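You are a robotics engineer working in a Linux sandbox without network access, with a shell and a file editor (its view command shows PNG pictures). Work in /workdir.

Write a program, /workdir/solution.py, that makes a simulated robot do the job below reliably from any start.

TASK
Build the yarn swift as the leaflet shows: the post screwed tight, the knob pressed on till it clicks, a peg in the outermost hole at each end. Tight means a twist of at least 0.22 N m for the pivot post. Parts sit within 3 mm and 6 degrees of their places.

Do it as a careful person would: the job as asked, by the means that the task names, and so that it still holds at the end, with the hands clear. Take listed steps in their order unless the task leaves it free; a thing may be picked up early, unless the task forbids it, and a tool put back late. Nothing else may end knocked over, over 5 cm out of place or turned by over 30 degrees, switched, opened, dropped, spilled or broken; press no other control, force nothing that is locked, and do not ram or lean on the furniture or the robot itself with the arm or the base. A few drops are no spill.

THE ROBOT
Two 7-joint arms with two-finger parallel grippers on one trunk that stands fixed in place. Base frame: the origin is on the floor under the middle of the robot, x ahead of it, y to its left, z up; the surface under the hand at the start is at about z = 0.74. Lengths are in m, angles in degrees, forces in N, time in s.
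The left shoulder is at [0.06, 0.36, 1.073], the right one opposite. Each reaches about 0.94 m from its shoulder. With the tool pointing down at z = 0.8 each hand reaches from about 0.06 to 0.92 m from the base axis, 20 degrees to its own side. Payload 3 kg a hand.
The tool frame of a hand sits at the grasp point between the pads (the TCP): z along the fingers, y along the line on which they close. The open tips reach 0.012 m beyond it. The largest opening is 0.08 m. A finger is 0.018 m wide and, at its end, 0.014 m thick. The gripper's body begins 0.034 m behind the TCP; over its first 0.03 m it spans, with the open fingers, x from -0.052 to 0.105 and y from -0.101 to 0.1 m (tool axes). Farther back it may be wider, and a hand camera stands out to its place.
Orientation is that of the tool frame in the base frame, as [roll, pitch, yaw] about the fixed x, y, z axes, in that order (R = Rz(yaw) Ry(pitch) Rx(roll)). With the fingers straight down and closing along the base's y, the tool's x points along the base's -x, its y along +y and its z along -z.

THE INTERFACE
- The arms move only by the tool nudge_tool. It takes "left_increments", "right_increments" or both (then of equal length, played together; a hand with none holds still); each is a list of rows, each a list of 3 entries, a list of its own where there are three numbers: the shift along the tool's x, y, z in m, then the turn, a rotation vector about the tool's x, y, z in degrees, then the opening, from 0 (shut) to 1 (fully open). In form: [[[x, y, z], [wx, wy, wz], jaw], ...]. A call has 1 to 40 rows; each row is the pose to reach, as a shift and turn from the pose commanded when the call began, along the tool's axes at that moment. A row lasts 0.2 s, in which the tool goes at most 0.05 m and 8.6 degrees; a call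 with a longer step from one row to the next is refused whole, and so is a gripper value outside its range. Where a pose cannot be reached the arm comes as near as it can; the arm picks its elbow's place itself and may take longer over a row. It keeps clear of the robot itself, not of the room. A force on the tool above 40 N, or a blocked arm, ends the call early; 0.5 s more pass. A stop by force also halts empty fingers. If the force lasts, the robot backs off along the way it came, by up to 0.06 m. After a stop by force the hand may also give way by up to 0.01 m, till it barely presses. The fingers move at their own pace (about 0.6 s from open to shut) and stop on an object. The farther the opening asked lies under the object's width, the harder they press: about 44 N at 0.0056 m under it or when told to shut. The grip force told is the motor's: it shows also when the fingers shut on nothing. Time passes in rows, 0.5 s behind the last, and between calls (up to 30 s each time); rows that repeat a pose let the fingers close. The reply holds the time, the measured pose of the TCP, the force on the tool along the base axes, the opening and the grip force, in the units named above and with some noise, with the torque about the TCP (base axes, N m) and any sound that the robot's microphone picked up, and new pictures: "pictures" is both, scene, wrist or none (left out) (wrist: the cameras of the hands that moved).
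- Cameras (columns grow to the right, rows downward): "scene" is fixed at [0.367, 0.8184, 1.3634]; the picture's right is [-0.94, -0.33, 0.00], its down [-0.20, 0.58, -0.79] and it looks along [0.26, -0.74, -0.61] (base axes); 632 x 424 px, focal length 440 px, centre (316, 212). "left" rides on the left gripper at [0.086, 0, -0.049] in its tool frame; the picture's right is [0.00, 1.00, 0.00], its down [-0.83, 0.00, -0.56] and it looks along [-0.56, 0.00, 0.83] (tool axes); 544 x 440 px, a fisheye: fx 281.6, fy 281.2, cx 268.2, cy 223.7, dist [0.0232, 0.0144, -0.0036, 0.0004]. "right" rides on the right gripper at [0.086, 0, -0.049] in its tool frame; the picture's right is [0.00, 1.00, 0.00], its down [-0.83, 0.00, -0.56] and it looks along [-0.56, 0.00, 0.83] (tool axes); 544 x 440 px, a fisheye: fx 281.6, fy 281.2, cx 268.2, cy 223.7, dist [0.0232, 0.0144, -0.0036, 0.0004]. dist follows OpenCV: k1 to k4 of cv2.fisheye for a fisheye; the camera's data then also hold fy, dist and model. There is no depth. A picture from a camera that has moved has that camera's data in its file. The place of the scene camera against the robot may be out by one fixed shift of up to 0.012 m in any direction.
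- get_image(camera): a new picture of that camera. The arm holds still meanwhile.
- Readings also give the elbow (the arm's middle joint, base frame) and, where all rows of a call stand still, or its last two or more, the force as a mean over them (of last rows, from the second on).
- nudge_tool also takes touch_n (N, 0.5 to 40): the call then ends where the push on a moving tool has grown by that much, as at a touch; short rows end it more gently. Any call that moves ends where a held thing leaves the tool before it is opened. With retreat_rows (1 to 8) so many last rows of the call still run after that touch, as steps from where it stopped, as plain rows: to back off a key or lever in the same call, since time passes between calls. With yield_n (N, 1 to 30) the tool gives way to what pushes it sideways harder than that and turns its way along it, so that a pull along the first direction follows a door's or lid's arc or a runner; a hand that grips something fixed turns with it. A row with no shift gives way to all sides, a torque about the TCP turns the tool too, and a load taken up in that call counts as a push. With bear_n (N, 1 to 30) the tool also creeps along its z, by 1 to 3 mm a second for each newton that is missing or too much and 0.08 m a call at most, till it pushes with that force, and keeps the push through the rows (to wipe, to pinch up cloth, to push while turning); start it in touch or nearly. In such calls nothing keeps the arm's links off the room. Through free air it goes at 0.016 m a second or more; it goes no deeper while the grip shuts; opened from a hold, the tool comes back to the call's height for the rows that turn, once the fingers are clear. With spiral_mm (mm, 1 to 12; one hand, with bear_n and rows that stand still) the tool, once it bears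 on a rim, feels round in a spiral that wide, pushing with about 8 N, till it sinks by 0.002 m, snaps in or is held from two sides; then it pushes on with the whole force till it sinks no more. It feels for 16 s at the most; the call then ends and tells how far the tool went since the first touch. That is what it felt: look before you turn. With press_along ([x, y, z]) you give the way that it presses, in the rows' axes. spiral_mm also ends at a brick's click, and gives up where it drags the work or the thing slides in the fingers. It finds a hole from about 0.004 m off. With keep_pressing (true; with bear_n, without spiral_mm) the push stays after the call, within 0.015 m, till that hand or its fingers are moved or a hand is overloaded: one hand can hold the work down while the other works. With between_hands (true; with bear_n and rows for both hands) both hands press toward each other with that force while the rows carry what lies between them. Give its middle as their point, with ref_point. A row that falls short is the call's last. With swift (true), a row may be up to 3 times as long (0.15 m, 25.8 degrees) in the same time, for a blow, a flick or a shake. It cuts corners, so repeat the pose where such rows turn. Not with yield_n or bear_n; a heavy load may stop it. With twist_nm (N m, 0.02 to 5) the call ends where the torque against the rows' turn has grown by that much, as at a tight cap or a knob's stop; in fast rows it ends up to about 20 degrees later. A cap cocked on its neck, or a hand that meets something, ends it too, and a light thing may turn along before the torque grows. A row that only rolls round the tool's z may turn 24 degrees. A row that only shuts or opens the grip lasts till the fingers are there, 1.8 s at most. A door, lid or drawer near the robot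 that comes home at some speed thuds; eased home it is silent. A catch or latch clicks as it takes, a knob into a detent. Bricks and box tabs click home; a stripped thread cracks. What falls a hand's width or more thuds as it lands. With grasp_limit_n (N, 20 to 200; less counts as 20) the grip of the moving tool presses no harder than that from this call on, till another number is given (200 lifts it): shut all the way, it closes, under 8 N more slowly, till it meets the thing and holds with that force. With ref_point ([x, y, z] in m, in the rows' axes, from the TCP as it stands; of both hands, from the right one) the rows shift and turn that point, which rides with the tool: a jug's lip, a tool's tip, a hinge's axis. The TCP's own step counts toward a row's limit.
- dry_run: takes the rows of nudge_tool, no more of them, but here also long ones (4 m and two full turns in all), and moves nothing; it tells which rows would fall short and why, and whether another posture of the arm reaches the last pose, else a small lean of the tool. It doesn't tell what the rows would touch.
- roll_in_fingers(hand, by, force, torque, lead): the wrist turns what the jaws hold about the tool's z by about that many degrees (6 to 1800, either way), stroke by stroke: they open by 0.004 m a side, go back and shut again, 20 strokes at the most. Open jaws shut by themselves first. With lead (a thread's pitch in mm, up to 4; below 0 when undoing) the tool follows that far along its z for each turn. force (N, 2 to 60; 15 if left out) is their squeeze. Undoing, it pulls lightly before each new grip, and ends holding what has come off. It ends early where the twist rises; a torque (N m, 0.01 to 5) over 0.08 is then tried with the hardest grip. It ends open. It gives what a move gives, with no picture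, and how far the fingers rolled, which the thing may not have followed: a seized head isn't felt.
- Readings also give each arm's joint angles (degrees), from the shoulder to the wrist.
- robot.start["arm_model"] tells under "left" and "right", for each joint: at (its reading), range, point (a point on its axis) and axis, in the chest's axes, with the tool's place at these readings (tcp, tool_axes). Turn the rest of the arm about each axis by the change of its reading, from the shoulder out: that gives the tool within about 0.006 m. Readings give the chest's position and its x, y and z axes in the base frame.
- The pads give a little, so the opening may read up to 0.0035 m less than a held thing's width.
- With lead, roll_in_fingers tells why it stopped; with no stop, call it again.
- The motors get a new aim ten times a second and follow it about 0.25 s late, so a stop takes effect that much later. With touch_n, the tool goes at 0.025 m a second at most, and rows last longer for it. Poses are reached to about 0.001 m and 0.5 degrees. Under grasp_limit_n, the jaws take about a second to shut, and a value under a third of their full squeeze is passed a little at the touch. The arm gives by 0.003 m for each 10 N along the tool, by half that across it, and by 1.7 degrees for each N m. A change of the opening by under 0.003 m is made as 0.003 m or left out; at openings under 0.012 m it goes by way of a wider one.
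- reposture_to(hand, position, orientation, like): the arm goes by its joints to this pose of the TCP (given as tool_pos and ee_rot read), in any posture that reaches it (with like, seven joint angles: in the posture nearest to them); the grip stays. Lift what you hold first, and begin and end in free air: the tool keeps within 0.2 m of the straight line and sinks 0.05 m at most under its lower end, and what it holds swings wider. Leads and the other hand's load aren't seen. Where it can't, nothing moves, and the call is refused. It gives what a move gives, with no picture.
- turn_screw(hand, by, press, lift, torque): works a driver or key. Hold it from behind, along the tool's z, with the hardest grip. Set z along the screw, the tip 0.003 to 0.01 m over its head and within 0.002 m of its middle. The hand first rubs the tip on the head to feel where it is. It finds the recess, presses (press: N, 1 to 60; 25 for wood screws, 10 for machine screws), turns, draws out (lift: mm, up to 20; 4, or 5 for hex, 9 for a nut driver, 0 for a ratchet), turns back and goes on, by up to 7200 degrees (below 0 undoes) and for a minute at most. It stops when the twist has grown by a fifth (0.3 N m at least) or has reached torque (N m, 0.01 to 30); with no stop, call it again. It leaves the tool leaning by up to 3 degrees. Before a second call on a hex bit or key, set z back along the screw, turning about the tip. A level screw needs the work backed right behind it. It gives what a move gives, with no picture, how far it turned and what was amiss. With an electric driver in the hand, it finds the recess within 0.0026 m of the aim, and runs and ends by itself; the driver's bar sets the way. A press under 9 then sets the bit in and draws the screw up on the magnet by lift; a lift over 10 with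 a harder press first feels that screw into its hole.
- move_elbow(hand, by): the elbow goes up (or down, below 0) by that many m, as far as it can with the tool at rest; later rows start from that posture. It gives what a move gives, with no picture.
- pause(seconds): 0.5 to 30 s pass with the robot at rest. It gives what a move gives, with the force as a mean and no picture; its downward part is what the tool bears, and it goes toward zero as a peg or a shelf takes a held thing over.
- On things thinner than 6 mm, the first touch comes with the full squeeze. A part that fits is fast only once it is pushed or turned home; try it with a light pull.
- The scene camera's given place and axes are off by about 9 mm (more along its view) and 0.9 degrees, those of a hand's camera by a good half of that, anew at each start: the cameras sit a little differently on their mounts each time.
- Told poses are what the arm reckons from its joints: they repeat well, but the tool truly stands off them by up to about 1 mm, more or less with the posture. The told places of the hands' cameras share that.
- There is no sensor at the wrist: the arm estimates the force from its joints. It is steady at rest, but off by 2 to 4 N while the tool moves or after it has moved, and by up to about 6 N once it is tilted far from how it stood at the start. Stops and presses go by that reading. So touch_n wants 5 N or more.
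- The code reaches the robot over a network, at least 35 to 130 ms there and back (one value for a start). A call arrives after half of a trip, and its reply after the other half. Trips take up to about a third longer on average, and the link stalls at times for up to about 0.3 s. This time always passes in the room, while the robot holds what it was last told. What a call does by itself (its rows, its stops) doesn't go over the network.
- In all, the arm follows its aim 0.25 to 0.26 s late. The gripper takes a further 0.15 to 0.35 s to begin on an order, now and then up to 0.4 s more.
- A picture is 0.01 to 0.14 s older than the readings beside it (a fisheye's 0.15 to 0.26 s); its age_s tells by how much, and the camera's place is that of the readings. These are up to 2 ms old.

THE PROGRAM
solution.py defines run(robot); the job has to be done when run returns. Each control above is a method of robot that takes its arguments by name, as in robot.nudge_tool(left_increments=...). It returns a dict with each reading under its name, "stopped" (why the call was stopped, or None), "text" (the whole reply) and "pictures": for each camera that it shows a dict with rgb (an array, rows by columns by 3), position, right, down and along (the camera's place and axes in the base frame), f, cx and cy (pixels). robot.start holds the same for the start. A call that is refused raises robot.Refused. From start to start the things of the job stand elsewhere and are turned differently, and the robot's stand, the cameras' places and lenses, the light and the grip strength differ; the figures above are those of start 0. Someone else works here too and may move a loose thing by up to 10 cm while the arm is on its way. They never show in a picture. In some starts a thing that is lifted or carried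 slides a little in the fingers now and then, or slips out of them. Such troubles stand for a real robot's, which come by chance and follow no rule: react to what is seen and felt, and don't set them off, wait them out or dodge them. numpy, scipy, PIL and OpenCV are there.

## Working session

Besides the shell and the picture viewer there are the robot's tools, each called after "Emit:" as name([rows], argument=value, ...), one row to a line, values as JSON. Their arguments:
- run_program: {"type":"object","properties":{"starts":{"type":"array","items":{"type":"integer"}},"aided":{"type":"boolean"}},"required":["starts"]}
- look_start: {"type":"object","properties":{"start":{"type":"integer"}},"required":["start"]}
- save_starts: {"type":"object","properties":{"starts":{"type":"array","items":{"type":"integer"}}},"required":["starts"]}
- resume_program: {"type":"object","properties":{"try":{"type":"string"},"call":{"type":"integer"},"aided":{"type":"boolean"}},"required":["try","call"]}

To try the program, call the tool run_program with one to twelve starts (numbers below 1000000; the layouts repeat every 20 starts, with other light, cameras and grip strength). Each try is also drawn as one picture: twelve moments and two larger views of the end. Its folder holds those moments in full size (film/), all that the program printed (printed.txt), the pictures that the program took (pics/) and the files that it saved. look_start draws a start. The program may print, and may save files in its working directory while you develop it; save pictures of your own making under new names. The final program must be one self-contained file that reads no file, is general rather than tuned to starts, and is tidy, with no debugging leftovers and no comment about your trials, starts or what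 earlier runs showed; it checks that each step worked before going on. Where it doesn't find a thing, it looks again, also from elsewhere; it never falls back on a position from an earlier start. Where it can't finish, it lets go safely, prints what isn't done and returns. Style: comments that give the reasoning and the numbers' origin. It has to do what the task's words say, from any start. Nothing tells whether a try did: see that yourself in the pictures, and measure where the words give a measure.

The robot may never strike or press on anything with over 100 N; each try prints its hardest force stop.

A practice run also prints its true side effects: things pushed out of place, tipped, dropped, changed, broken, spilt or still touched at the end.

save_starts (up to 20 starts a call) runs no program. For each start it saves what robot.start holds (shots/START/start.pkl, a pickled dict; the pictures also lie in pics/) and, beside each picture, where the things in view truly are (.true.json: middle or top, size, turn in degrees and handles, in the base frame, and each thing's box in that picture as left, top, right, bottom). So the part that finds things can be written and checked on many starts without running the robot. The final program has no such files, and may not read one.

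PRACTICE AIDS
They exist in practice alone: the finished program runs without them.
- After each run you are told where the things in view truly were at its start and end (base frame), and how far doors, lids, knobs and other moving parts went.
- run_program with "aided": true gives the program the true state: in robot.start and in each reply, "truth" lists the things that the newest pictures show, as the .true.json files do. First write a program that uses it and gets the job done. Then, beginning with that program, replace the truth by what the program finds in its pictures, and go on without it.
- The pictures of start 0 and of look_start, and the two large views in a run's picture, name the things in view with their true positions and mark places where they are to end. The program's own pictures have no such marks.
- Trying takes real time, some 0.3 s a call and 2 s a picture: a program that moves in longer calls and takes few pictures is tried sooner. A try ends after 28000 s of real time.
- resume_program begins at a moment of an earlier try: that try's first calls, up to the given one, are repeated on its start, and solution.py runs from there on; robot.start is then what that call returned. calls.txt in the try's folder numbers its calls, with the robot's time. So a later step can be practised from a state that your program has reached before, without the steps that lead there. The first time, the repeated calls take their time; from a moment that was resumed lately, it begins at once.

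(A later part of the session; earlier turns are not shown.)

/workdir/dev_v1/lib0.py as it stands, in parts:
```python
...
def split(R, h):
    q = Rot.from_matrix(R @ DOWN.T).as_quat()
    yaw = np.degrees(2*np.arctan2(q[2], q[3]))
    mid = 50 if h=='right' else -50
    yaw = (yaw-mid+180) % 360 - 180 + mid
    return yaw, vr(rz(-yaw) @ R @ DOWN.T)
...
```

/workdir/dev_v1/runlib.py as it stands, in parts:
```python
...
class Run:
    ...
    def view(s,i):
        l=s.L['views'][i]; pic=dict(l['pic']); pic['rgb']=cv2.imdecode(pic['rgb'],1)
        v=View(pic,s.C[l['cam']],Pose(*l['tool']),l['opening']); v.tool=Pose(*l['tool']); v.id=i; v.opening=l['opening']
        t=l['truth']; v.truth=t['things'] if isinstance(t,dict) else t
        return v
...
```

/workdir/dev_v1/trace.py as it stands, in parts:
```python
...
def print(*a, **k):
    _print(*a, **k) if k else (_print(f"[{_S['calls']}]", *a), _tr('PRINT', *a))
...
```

```bash
cd /workdir && for d in runs/021_*; do echo $d $(tail -1 $d/trace.txt | cut -c1-20); grep -h "^\[" $d/printed.txt | cut -c1-150 | head -4; done
```

```text
runs/021_start40 [477 t1048 c236] PRI
[193] screwing the post down: the post does not go down
[441] putting in peg 4: the peg is not where it was
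[477] The swift is built.
runs/021_start41 [413 t860 c139] PRIN
[413] The swift is built.
runs/021_start42 [555 t1150 c181] PRI
[159] screwing the post down: the post does not go down
[249] screwing the post down: the post does not go down
[555] The swift is built.
runs/021_start44 [354 t841 c203] PRIN
[195] screwing the post down: the post does not go down
[256] tightening the post: the left hand did not get to its place (it fell short)
[275] tightening the post: the left hand did not get to its place (it fell short)
[295] tightening the post: the left hand did not get to its place (it fell short)
runs/021_start47 [634 t1313 c220] PRI
[173] screwing the post down: the post does not go down
[251] screwing the post down: the post does not go down
[324] screwing the post down: the post does not go down
[634] The swift is built.
runs/021_start48 [467 t1031 c180] PRI
[176] screwing the post down: the post does not go down
[270] putting on the collar: the fingers missed the collar
[467] The swift is built.
runs/021_start49 [358 t855 c217] PRIN
[58] crossing the foot bars: the left hand did not get to its place (stopped in row 6 (left hand): the held thing left the tool; the commanded pose is
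[121] crossing the foot bars: the cross foot does not show in the fingers
[182] crossing the foot bars: the foot is not where it was
[238] crossing the foot bars: the cross foot does not show in the fingers
runs/021_start50 [317 t738 c197] PRIN
[188] screwing the post down: the post does not go down
[221] tightening the post: no hand can get at the post
[241] tightening the post: no hand can get at the post
[260] tightening the post: no hand can get at the post
runs/021_start51 [154 t422 c175] PRIN
[55] crossing the foot bars: a finger met something on the way down
[75] crossing the foot bars: the left hand did not get to its place (it fell short)
[94] crossing the foot bars: the left hand did not get to its place (it fell short)
[114] crossing the foot bars: the left hand did not get to its place (it fell short)
runs/021_start57 [562 t1280 c255] PRI
[157] screwing the post down: the post does not go down
[235] screwing the post down: the post does not go down
[321] screwing the post down: the post does not go down
[401] screwing the post down: the post does not go down
runs/021_start58 [507 t1122 c207] PRI
[85] standing the post on the stud: the right hand did not get to its place (it fell short)
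[87] standing the post on the stud: the right hand did not get to its place (it fell short)
[229] screwing the post down: the post does not go down
[301] putting on the collar: the collar is not where it was
runs/021_start59 [488 t1028 c206] PRI
[59] crossing the foot bars: the cross foot cannot be put on as it is held
[320] putting on the upper arm: the upper arm is not where it was
[488] The swift is built.
```

```bash
cd /workdir && grep -v "^     " runs/021_start59/trace.txt | grep -B5 -A1 "PRINT [cp]" | cut -c1-230; echo; grep -v "^     " runs/021_start58/trace.txt | grep -B4 "PRINT stand" | cut -c1-230; echo;  grep -v "^     " runs/021_start40/trace.txt | grep -B4 "PRINT putt" | cut -c1-230; cat runs/021_*/trace.txt | grep -E "^\[[^]]*\] (take|check_grip)" | awk '/take/{t=$0} /check_grip/{print t; print $0}' | python -c "
import sys,re,numpy as np
L=sys.stdin.read().split('\n')
for a,b in zip(L[::2],L[1::2]):
    g=lambda s:np.array(re.search(r'grip \[([^]]*)\]',s).group(1).split(),float)
    d=g(b)-g(a)
    if np.linalg.norm(d)>2.5: print(a[:45],d.round(1),b[-60:])
"
```

```text
[55 t156 c77] reach_down err [0.1 0.1 0.6]
[57 t159 c77] take cross foot at [431.  169.  764.1] y112.0 up[-1.6  3.3] opening 35.7 grip [32.8  0.1 -4.3] y-179.8 up[0.2 0.1] j [  1.2  18.1  21.6 148.5 -28.6  19.6 -18.4]
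[59 t163 c77] fit#6 check_grip<g [23] True CROSS_FOOT [583.3  87.9 813.2] y-150.6 up[-0.   0.4] 0.63
[59 t163 c77] check_grip opening 35.7 grip [25.8  0.4 -4.9] y-179.9 up[0.3 0.1]
[59 t163 c77] fit#7 track_foot<track [23] True STUD_BAR [570.2 126.3 764.1] y-61.0 up[-0.   0.1] 0.76
[59 t163 c77] PRINT crossing the foot bars: the cross foot cannot be put on as it is held
[66 t176 c81] sink short 3.6 lag 1.6 err [ 0.6 -0.3] [722.9  64.1 759.6] y64.1 up[0.2 0.1] j [  3.8  60.6  27.1  77.6 -31.9  49.3 -75.9] F [-1.1  0.1  2.6]
--
[316 t690 c123] sink short 1.6 lag 1.6 err [0.3 0.3] [590.   97.2 844.3] y122.4 up[-4.2  6. ] j [ 15.8  29.5  11.7 112.6 -13.   45.7 -21.5] F [1.6 0.7 5. ]
[320 t693 c123] fit#53 track_foot<track [64] True STUD_BAR [572.1 125.2 763.6] y-57.7 up[-0.   0.1] 0.00 0.79 0.00 0.33
[320 t693 c123] fit#54 sits<g [64] 0.96 LOWER_ARM [571.7 125.6 843.7] y-57.7 up[-0.3  0.1] 0.96
[320 t693 c123] sits lower arm True goal [572.1 125.2 843. ] y-57.7 up[0. 0.]
[320 t693 c123] fit#55 settle<pick [] False UPPER_ARM [299.4 320.4 770.8] y23.4 up[ 0.1 -0.4] 0.00
[320 t693 c123] PRINT putting on the upper arm: the upper arm is not where it was
[338 t724 c128] fit#56 track_foot<identify [70, 71, 72] True STUD_BAR [572.6 125.2 763.1] y-57.6 up[-0.1 -0. ] 0.93 0.98 0.90 0.80

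[81 t206 c79] sink short 15.7 lag 5.8 err [0.9 0.8] [639.3  16.1 847.1] y176.7 up[-2.6  0.5] j [ -0.1  50.8  41.1  89.3 -35.6  56.   55.1] F [ 0.2  1.5 11.7]
[84 t210 c80] fit#13 check_grip<g [27] True POST [629.5  17.2 803.1] y-4.3 up[-0.8  0.1] 0.77
[84 t210 c80] check_grip opening 7.8 grip [ 6.   1.8 62.7] y-179.1 up[3.8 0.1]
[84 t210 c80] fit#14 track_foot<track [27] True STUD_BAR [631.2  17.1 762.5] y-78.9 up[-0.   0.1] 0.98 0.94
[85 t213 c80] PRINT standing the post on the stud: the right hand did not get to its place (it fell short)
[87 t216 c80] PRINT standing the post on the stud: the right hand did not get to its place (it fell short)

[439 t948 c177] sits peg True goal [489.2 100.9 827. ] y72.5 up[0. 0.]
[439 t948 c178] choose_grip peg cost 0.2 right [ 0.  0. 82.] y-165.0 up[0. 0.] firm True
[439 t948 c178] choose_grip peg cost 0.2 right [ 0.  0. 82.] y-165.0 up[0. 0.] firm True
[441 t954 c179] fit#88 pick<add [88] False PEG [ 643.8 -333.3  733.5] y8.5 up[-2.9  0.1] 0.00
[441 t954 c179] PRINT putting in peg 4: the peg is not where it was
[284 t629 c101] take upper arm at [709.7 301. [-3.5 -0.5  0.5] rip opening 29.8 grip [29.6 -0.5 -4.5] y-179.9 up[-0.4  0.1]
[284 t629 c101] take upper arm at [709.7 301. [-3.7 -0.3  0.6] rip opening 29.8 grip [29.4 -0.3 -4.4] y-179.8 up[-0.3  0.1]
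[310 t672 c104] take knob at [ 420.6 -330.4   [ 2.   0.  -1.7] grip opening 26.4 grip [ 1.9  0.  20. ] y180.0 up[-0.4 -0. ]
[310 t672 c104] take knob at [ 420.6 -330.4   [ 2.1  0.1 -1.8] grip opening 26.4 grip [ 2.   0.1 19.9] y180.0 up[-0.2 -0. ]
[310 t672 c104] take knob at [ 420.6 -330.4   [ 2.   0.1 -2.1] k_grip opening 26.4 grip [ 1.9  0.1 19.6] y180.0 up[-0.  0.]
[351 t801 c136] take collar at [ 414.3 -239.7 [ 2.   0.5 -3.2] _grip opening 31.2 grip [ 1.9  0.5 11.5] y-104.9 up[2.8 0.2]
[452 t961 c147] take knob at [ 430.9 -297.9   [ 1.9  0.4 -1.8] grip opening 26.0 grip [ 1.9  0.4 20.2] y179.6 up[ 1.1 -0. ]
[452 t961 c147] take knob at [ 430.9 -297.9   [ 2.2  0.  -1.9] grip opening 26.0 grip [ 2.2  0.  20.1] y179.6 up[-0.6  0.1]
[442 t969 c163] take collar at [ 474.3 -144.5 [-1.9  0.5  1.6] grip opening 30.4 grip [-1.9  0.5 17. ] y-66.9 up[20.5 -0.2]
[442 t969 c163] take collar at [ 474.3 -144.5 [-2.   0.1  2. ] grip opening 30.4 grip [-2.   0.1 17.4] y-67.1 up[21.4 -0.2]
[531 t1113 c172] take knob at [ 466.2 -208.   [ 5.2 -0.3 -0.7] ip opening 26.2 grip [ 5.4 -0.3 21.2] y164.1 up[-18.6   0.6]
[107 t290 c112] take cross foot at [582.7 183 [12.6  0.2  0.2] rip opening 35.8 grip [45.2  0.2 -2.5] y-179.9 up[-0.2 -0. ]
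[107 t290 c112] take cross foot at [582.7 183 [ 10.2   0.  -13.5] pening 35.8 grip [ 42.8  -0.  -16.2] y-179.8 up[-16.1   0. ]
[168 t433 c137] take cross foot at [370.5  46 [12.4 -0.1 -0.7] grip opening 35.8 grip [45.6 -0.2 -3.5] y180.0 up[-0.2 -0.3]
[168 t433 c137] take cross foot at [370.5  46 [  9.9   0.1 -13.4] pening 36.0 grip [ 43.1  -0.  -16.2] y-179.8 up[-16.2  -0.2]
[168 t433 c137] take cross foot at [370.5  46 [ 13.9  -0.2 -20.3] opening 36.0 grip [ 47.1  -0.3 -23.1] y179.8 up[-28.    0.3]
[224 t561 c160] take cross foot at [373.4  37 [11.7 -0.1  0.2] rip opening 35.8 grip [44.5  0.  -3.3] y-179.9 up[-0.5 -0. ]
[224 t561 c160] take cross foot at [373.4  37 [18.3  0.  -7.7]  opening 35.8 grip [ 51.1   0.1 -11.2] y-179.9 up[-7.7 -0.1]
[277 t680 c187] take cross foot at [623.4  94 [ 2.6  0.2 15.4] rip opening 35.5 grip [35.4  0.2 11.8] y-179.8 up[ 0.  -0.1]
[277 t680 c187] take cross foot at [623.4  94 [ 7.2 -0.1  3.4] p opening 35.5 grip [40.  -0.1 -0.2] y-179.9 up[-17.1  -0. ]
[277 t680 c187] take cross foot at [623.4  94 [ 7.   0.3 -5.4] p opening 35.5 grip [39.8  0.3 -9. ] y-179.3 up[-28.6   0. ]
[332 t809 c212] take cross foot at [374.9  39 [11.6  0.2 -0.6] grip opening 35.8 grip [44.8  0.1 -4. ] y180.0 up[-0.6 -0.2]
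[332 t809 c212] take cross foot at [374.9  39 [12.8  0.  -7.4]  opening 35.8 grip [ 46.   -0.1 -10.8] y-179.8 up[-8.6 -0.2]
[77 t197 c77] take post at [ 490.2 -327.5  81 [ 4.6  0.9 -5.4] k_grip opening 7.8 grip [ 4.3  0.7 64.7] y-179.5 up[2.7 0.2]
[77 t197 c77] take post at [ 490.2 -327.5  81 [ 6.3  2.  -7.4] k_grip opening 7.8 grip [ 6.   1.8 62.7] y-179.1 up[3.8 0.1]
[331 t796 c149] take collar at [ 410.6 -207.8 [ 1.1 -0.2  3.9] grip opening 30.5 grip [-5.1 -0.1 20.3] y135.9 up[-7.6 -0.4]
[360 t842 c152] take lower arm at [739.9 465. [-1.7 -0.5  3.4] k_grip opening 29.7 grip [31.9 -0.5 -1.8] y179.9 up[3.3 0.2]
[385 t882 c153] take upper arm at [730.6 399. [0.  0.2 3.9] grip opening 29.7 grip [33.8  0.2 -0.8] y180.0 up[ 2.9 -0.1]
[405 t918 c156] take knob at [ 420.5 -273.    [ 2.3 -0.2 -2. ] grip opening 26.3 grip [ 2.9 -0.2 20.2] y179.9 up[-1.9  0.1]
[405 t918 c156] take knob at [ 420.5 -273.    [ 2.6 -0.  -1.8] grip opening 26.3 grip [ 3.2 -0.  20.4] y180.0 up[-2.5  0.1]
[57 t159 c77] take cross foot at [431.  169.  [-7.   0.3 -0.6] _grip opening 35.7 grip [25.8  0.4 -4.9] y-179.9 up[0.3 0.1]
[98 t261 c105] take cross foot at [723.   63. [ 4.8  0.3 -0.4] k_grip opening 35.7 grip [38.3  0.4 -5.4] y0.1 up[ 0.3 -0. ]
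[98 t261 c105] take cross foot at [723.   63. [ 3.9  0.2 -0.2] eck_grip opening 35.7 grip [37.4  0.3 -5.2] y0.1 up[0.1 0.1]
[304 t674 c122] take lower arm at [456.4 578. [0.  0.  8.2] grip opening 29.6 grip [33.2  0.1  4.9] y179.9 up[ 7.3 -0.5]
[383 t828 c160] take knob at [ 555.1 -251.2   [ 1.8 -0.2 -1.9] grip opening 26.2 grip [ 2.3 -0.2 20.4] y180.0 up[-1.4  0.1]
[383 t828 c160] take knob at [ 555.1 -251.2   [ 1.7 -0.1 -2.2] grip opening 26.2 grip [ 2.2 -0.1 20.1] y180.0 up[-0.9 -0.1]
[383 t828 c160] take knob at [ 555.1 -251.2   [ 2.   0.2 -2.2] rip opening 26.2 grip [ 2.5  0.2 20.1] y-180.0 up[-1.  -0.1]
[422 t910 c187] take peg at [ 627.6 -102.5  8 [ 2.3  0.  -4.4] k_grip opening 12.9 grip [ 2.1 -0.3 78.1] y164.7 up[1.3 0.2]
```

```bash
cd /workdir && SLIDE=7 python dev/t15.py runs/021_* 2>&1 | tail -22
```

```text
runs/021_start41 72 PEG [ 1.2  0.2 -2.6] 1 0.97 0.97
runs/021_start42 66 COLLAR [-3.8  0.  -5.2] 18 0.76 0.76
runs/021_start42 117 PEG [ 1.5  0.6 -2. ] 1 0.93 0.93
runs/021_start48 84 PEG [ 0.7 -0.8 -2.8] 2 0.93 0.93
CROSS_FOOT 7 [-0.4  0.3 -0.8  0.2  8.5  8.6] [0.6 0.9 0.8 0.1 1.6 0.6]
POST 11 [ 0.3  0.2 -0.4  0.5  9.9  9.6] [0.4 0.4 0.3 0.4 0.1 0.4]
COLLAR 5 [-1.   0.  -1.1  3.7  9.3  8.7] [1.4 0.3 2.  6.9 1.  0.8]
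LOWER_ARM 5 [-0.4  0.  -0.2  0.2  8.7  9.3] [0.4 0.5 0.3 0.2 0.7 0.3]
KNOB 12 [ 0.1  0.  -0.3  2.1  9.7  9.7] [0.5 0.6 0.5 1.1 0.3 0.3]
PEG 25 [-0.2  0.1 -0.7  1.2  9.4  9.4] [0.7 0.6 1.1 0.7 0.3 0.3]
UPPER_ARM 9 [-0.9  0.1 -0.3  0.1  9.5  9.6] [0.6 0.7 0.5 0.1 0.3 0.6]
```

```bash
cd /workdir && python - <<'E'
exec(open('/workdir/dev/runlib.py').read())
r=Run('021_start58')
for i in (26,27):
    v=r.view(i); print(v.tool.p*1000,[(t['centre'],t['tilt'],t['foot_top_z']) for t in v.truth if t['name']=='pivot post'])
E
grep -v "^     " runs/021_start58/trace.txt | grep -E "^\[(7[5-9]|8[0-8]) " | cut -c1-200
```

```text
[631.6  16.8 872.3] [([0.631, 0.016, 0.849], 0, [0.802, 0.896])]
[638.7  14.8 865.4] [([0.637, 0.015, 0.842], 3, [0.794, 0.89])]
[75 t194 c77] reach_down err [-0.2  0.1  0. ]
[77 t197 c77] take post at [ 490.2 -327.5  815.4] y176.8 up[-0. -0.] opening 7.8 grip [-0.3 -0.2 70.1] y-179.8 up[0.1 0.2] j [-42.4  11.6  43.  149.7 -19.8  23.1  21.4]
[79 t202 c78] fit#11 check_grip<g [26] True POST [627.4  18.  807.6] y-4.3 up[-2.7  0.2] 0.86
[79 t202 c78] check_grip opening 7.8 grip [ 4.3  0.7 64.7] y-179.5 up[2.7 0.2]
[79 t202 c78] fit#12 track_foot<track [26] True STUD_BAR [631.1  16.8 762.7] y-79.0 up[-0.   0.1] 0.98 0.92
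[81 t206 c79] sink short 15.7 lag 5.8 err [0.9 0.8] [639.3  16.1 847.1] y176.7 up[-2.6  0.5] j [ -0.1  50.8  41.1  89.3 -35.6  56.   55.1] F [ 0.2  1.5 11.7]
[84 t210 c80] fit#13 check_grip<g [27] True POST [629.5  17.2 803.1] y-4.3 up[-0.8  0.1] 0.77
[84 t210 c80] check_grip opening 7.8 grip [ 6.   1.8 62.7] y-179.1 up[3.8 0.1]
[84 t210 c80] fit#14 track_foot<track [27] True STUD_BAR [631.2  17.1 762.5] y-78.9 up[-0.   0.1] 0.98 0.94
[85 t213 c80] PRINT standing the post on the stud: the right hand did not get to its place (it fell short)
[87 t216 c80] PRINT standing the post on the stud: the right hand did not get to its place (it fell short)
```

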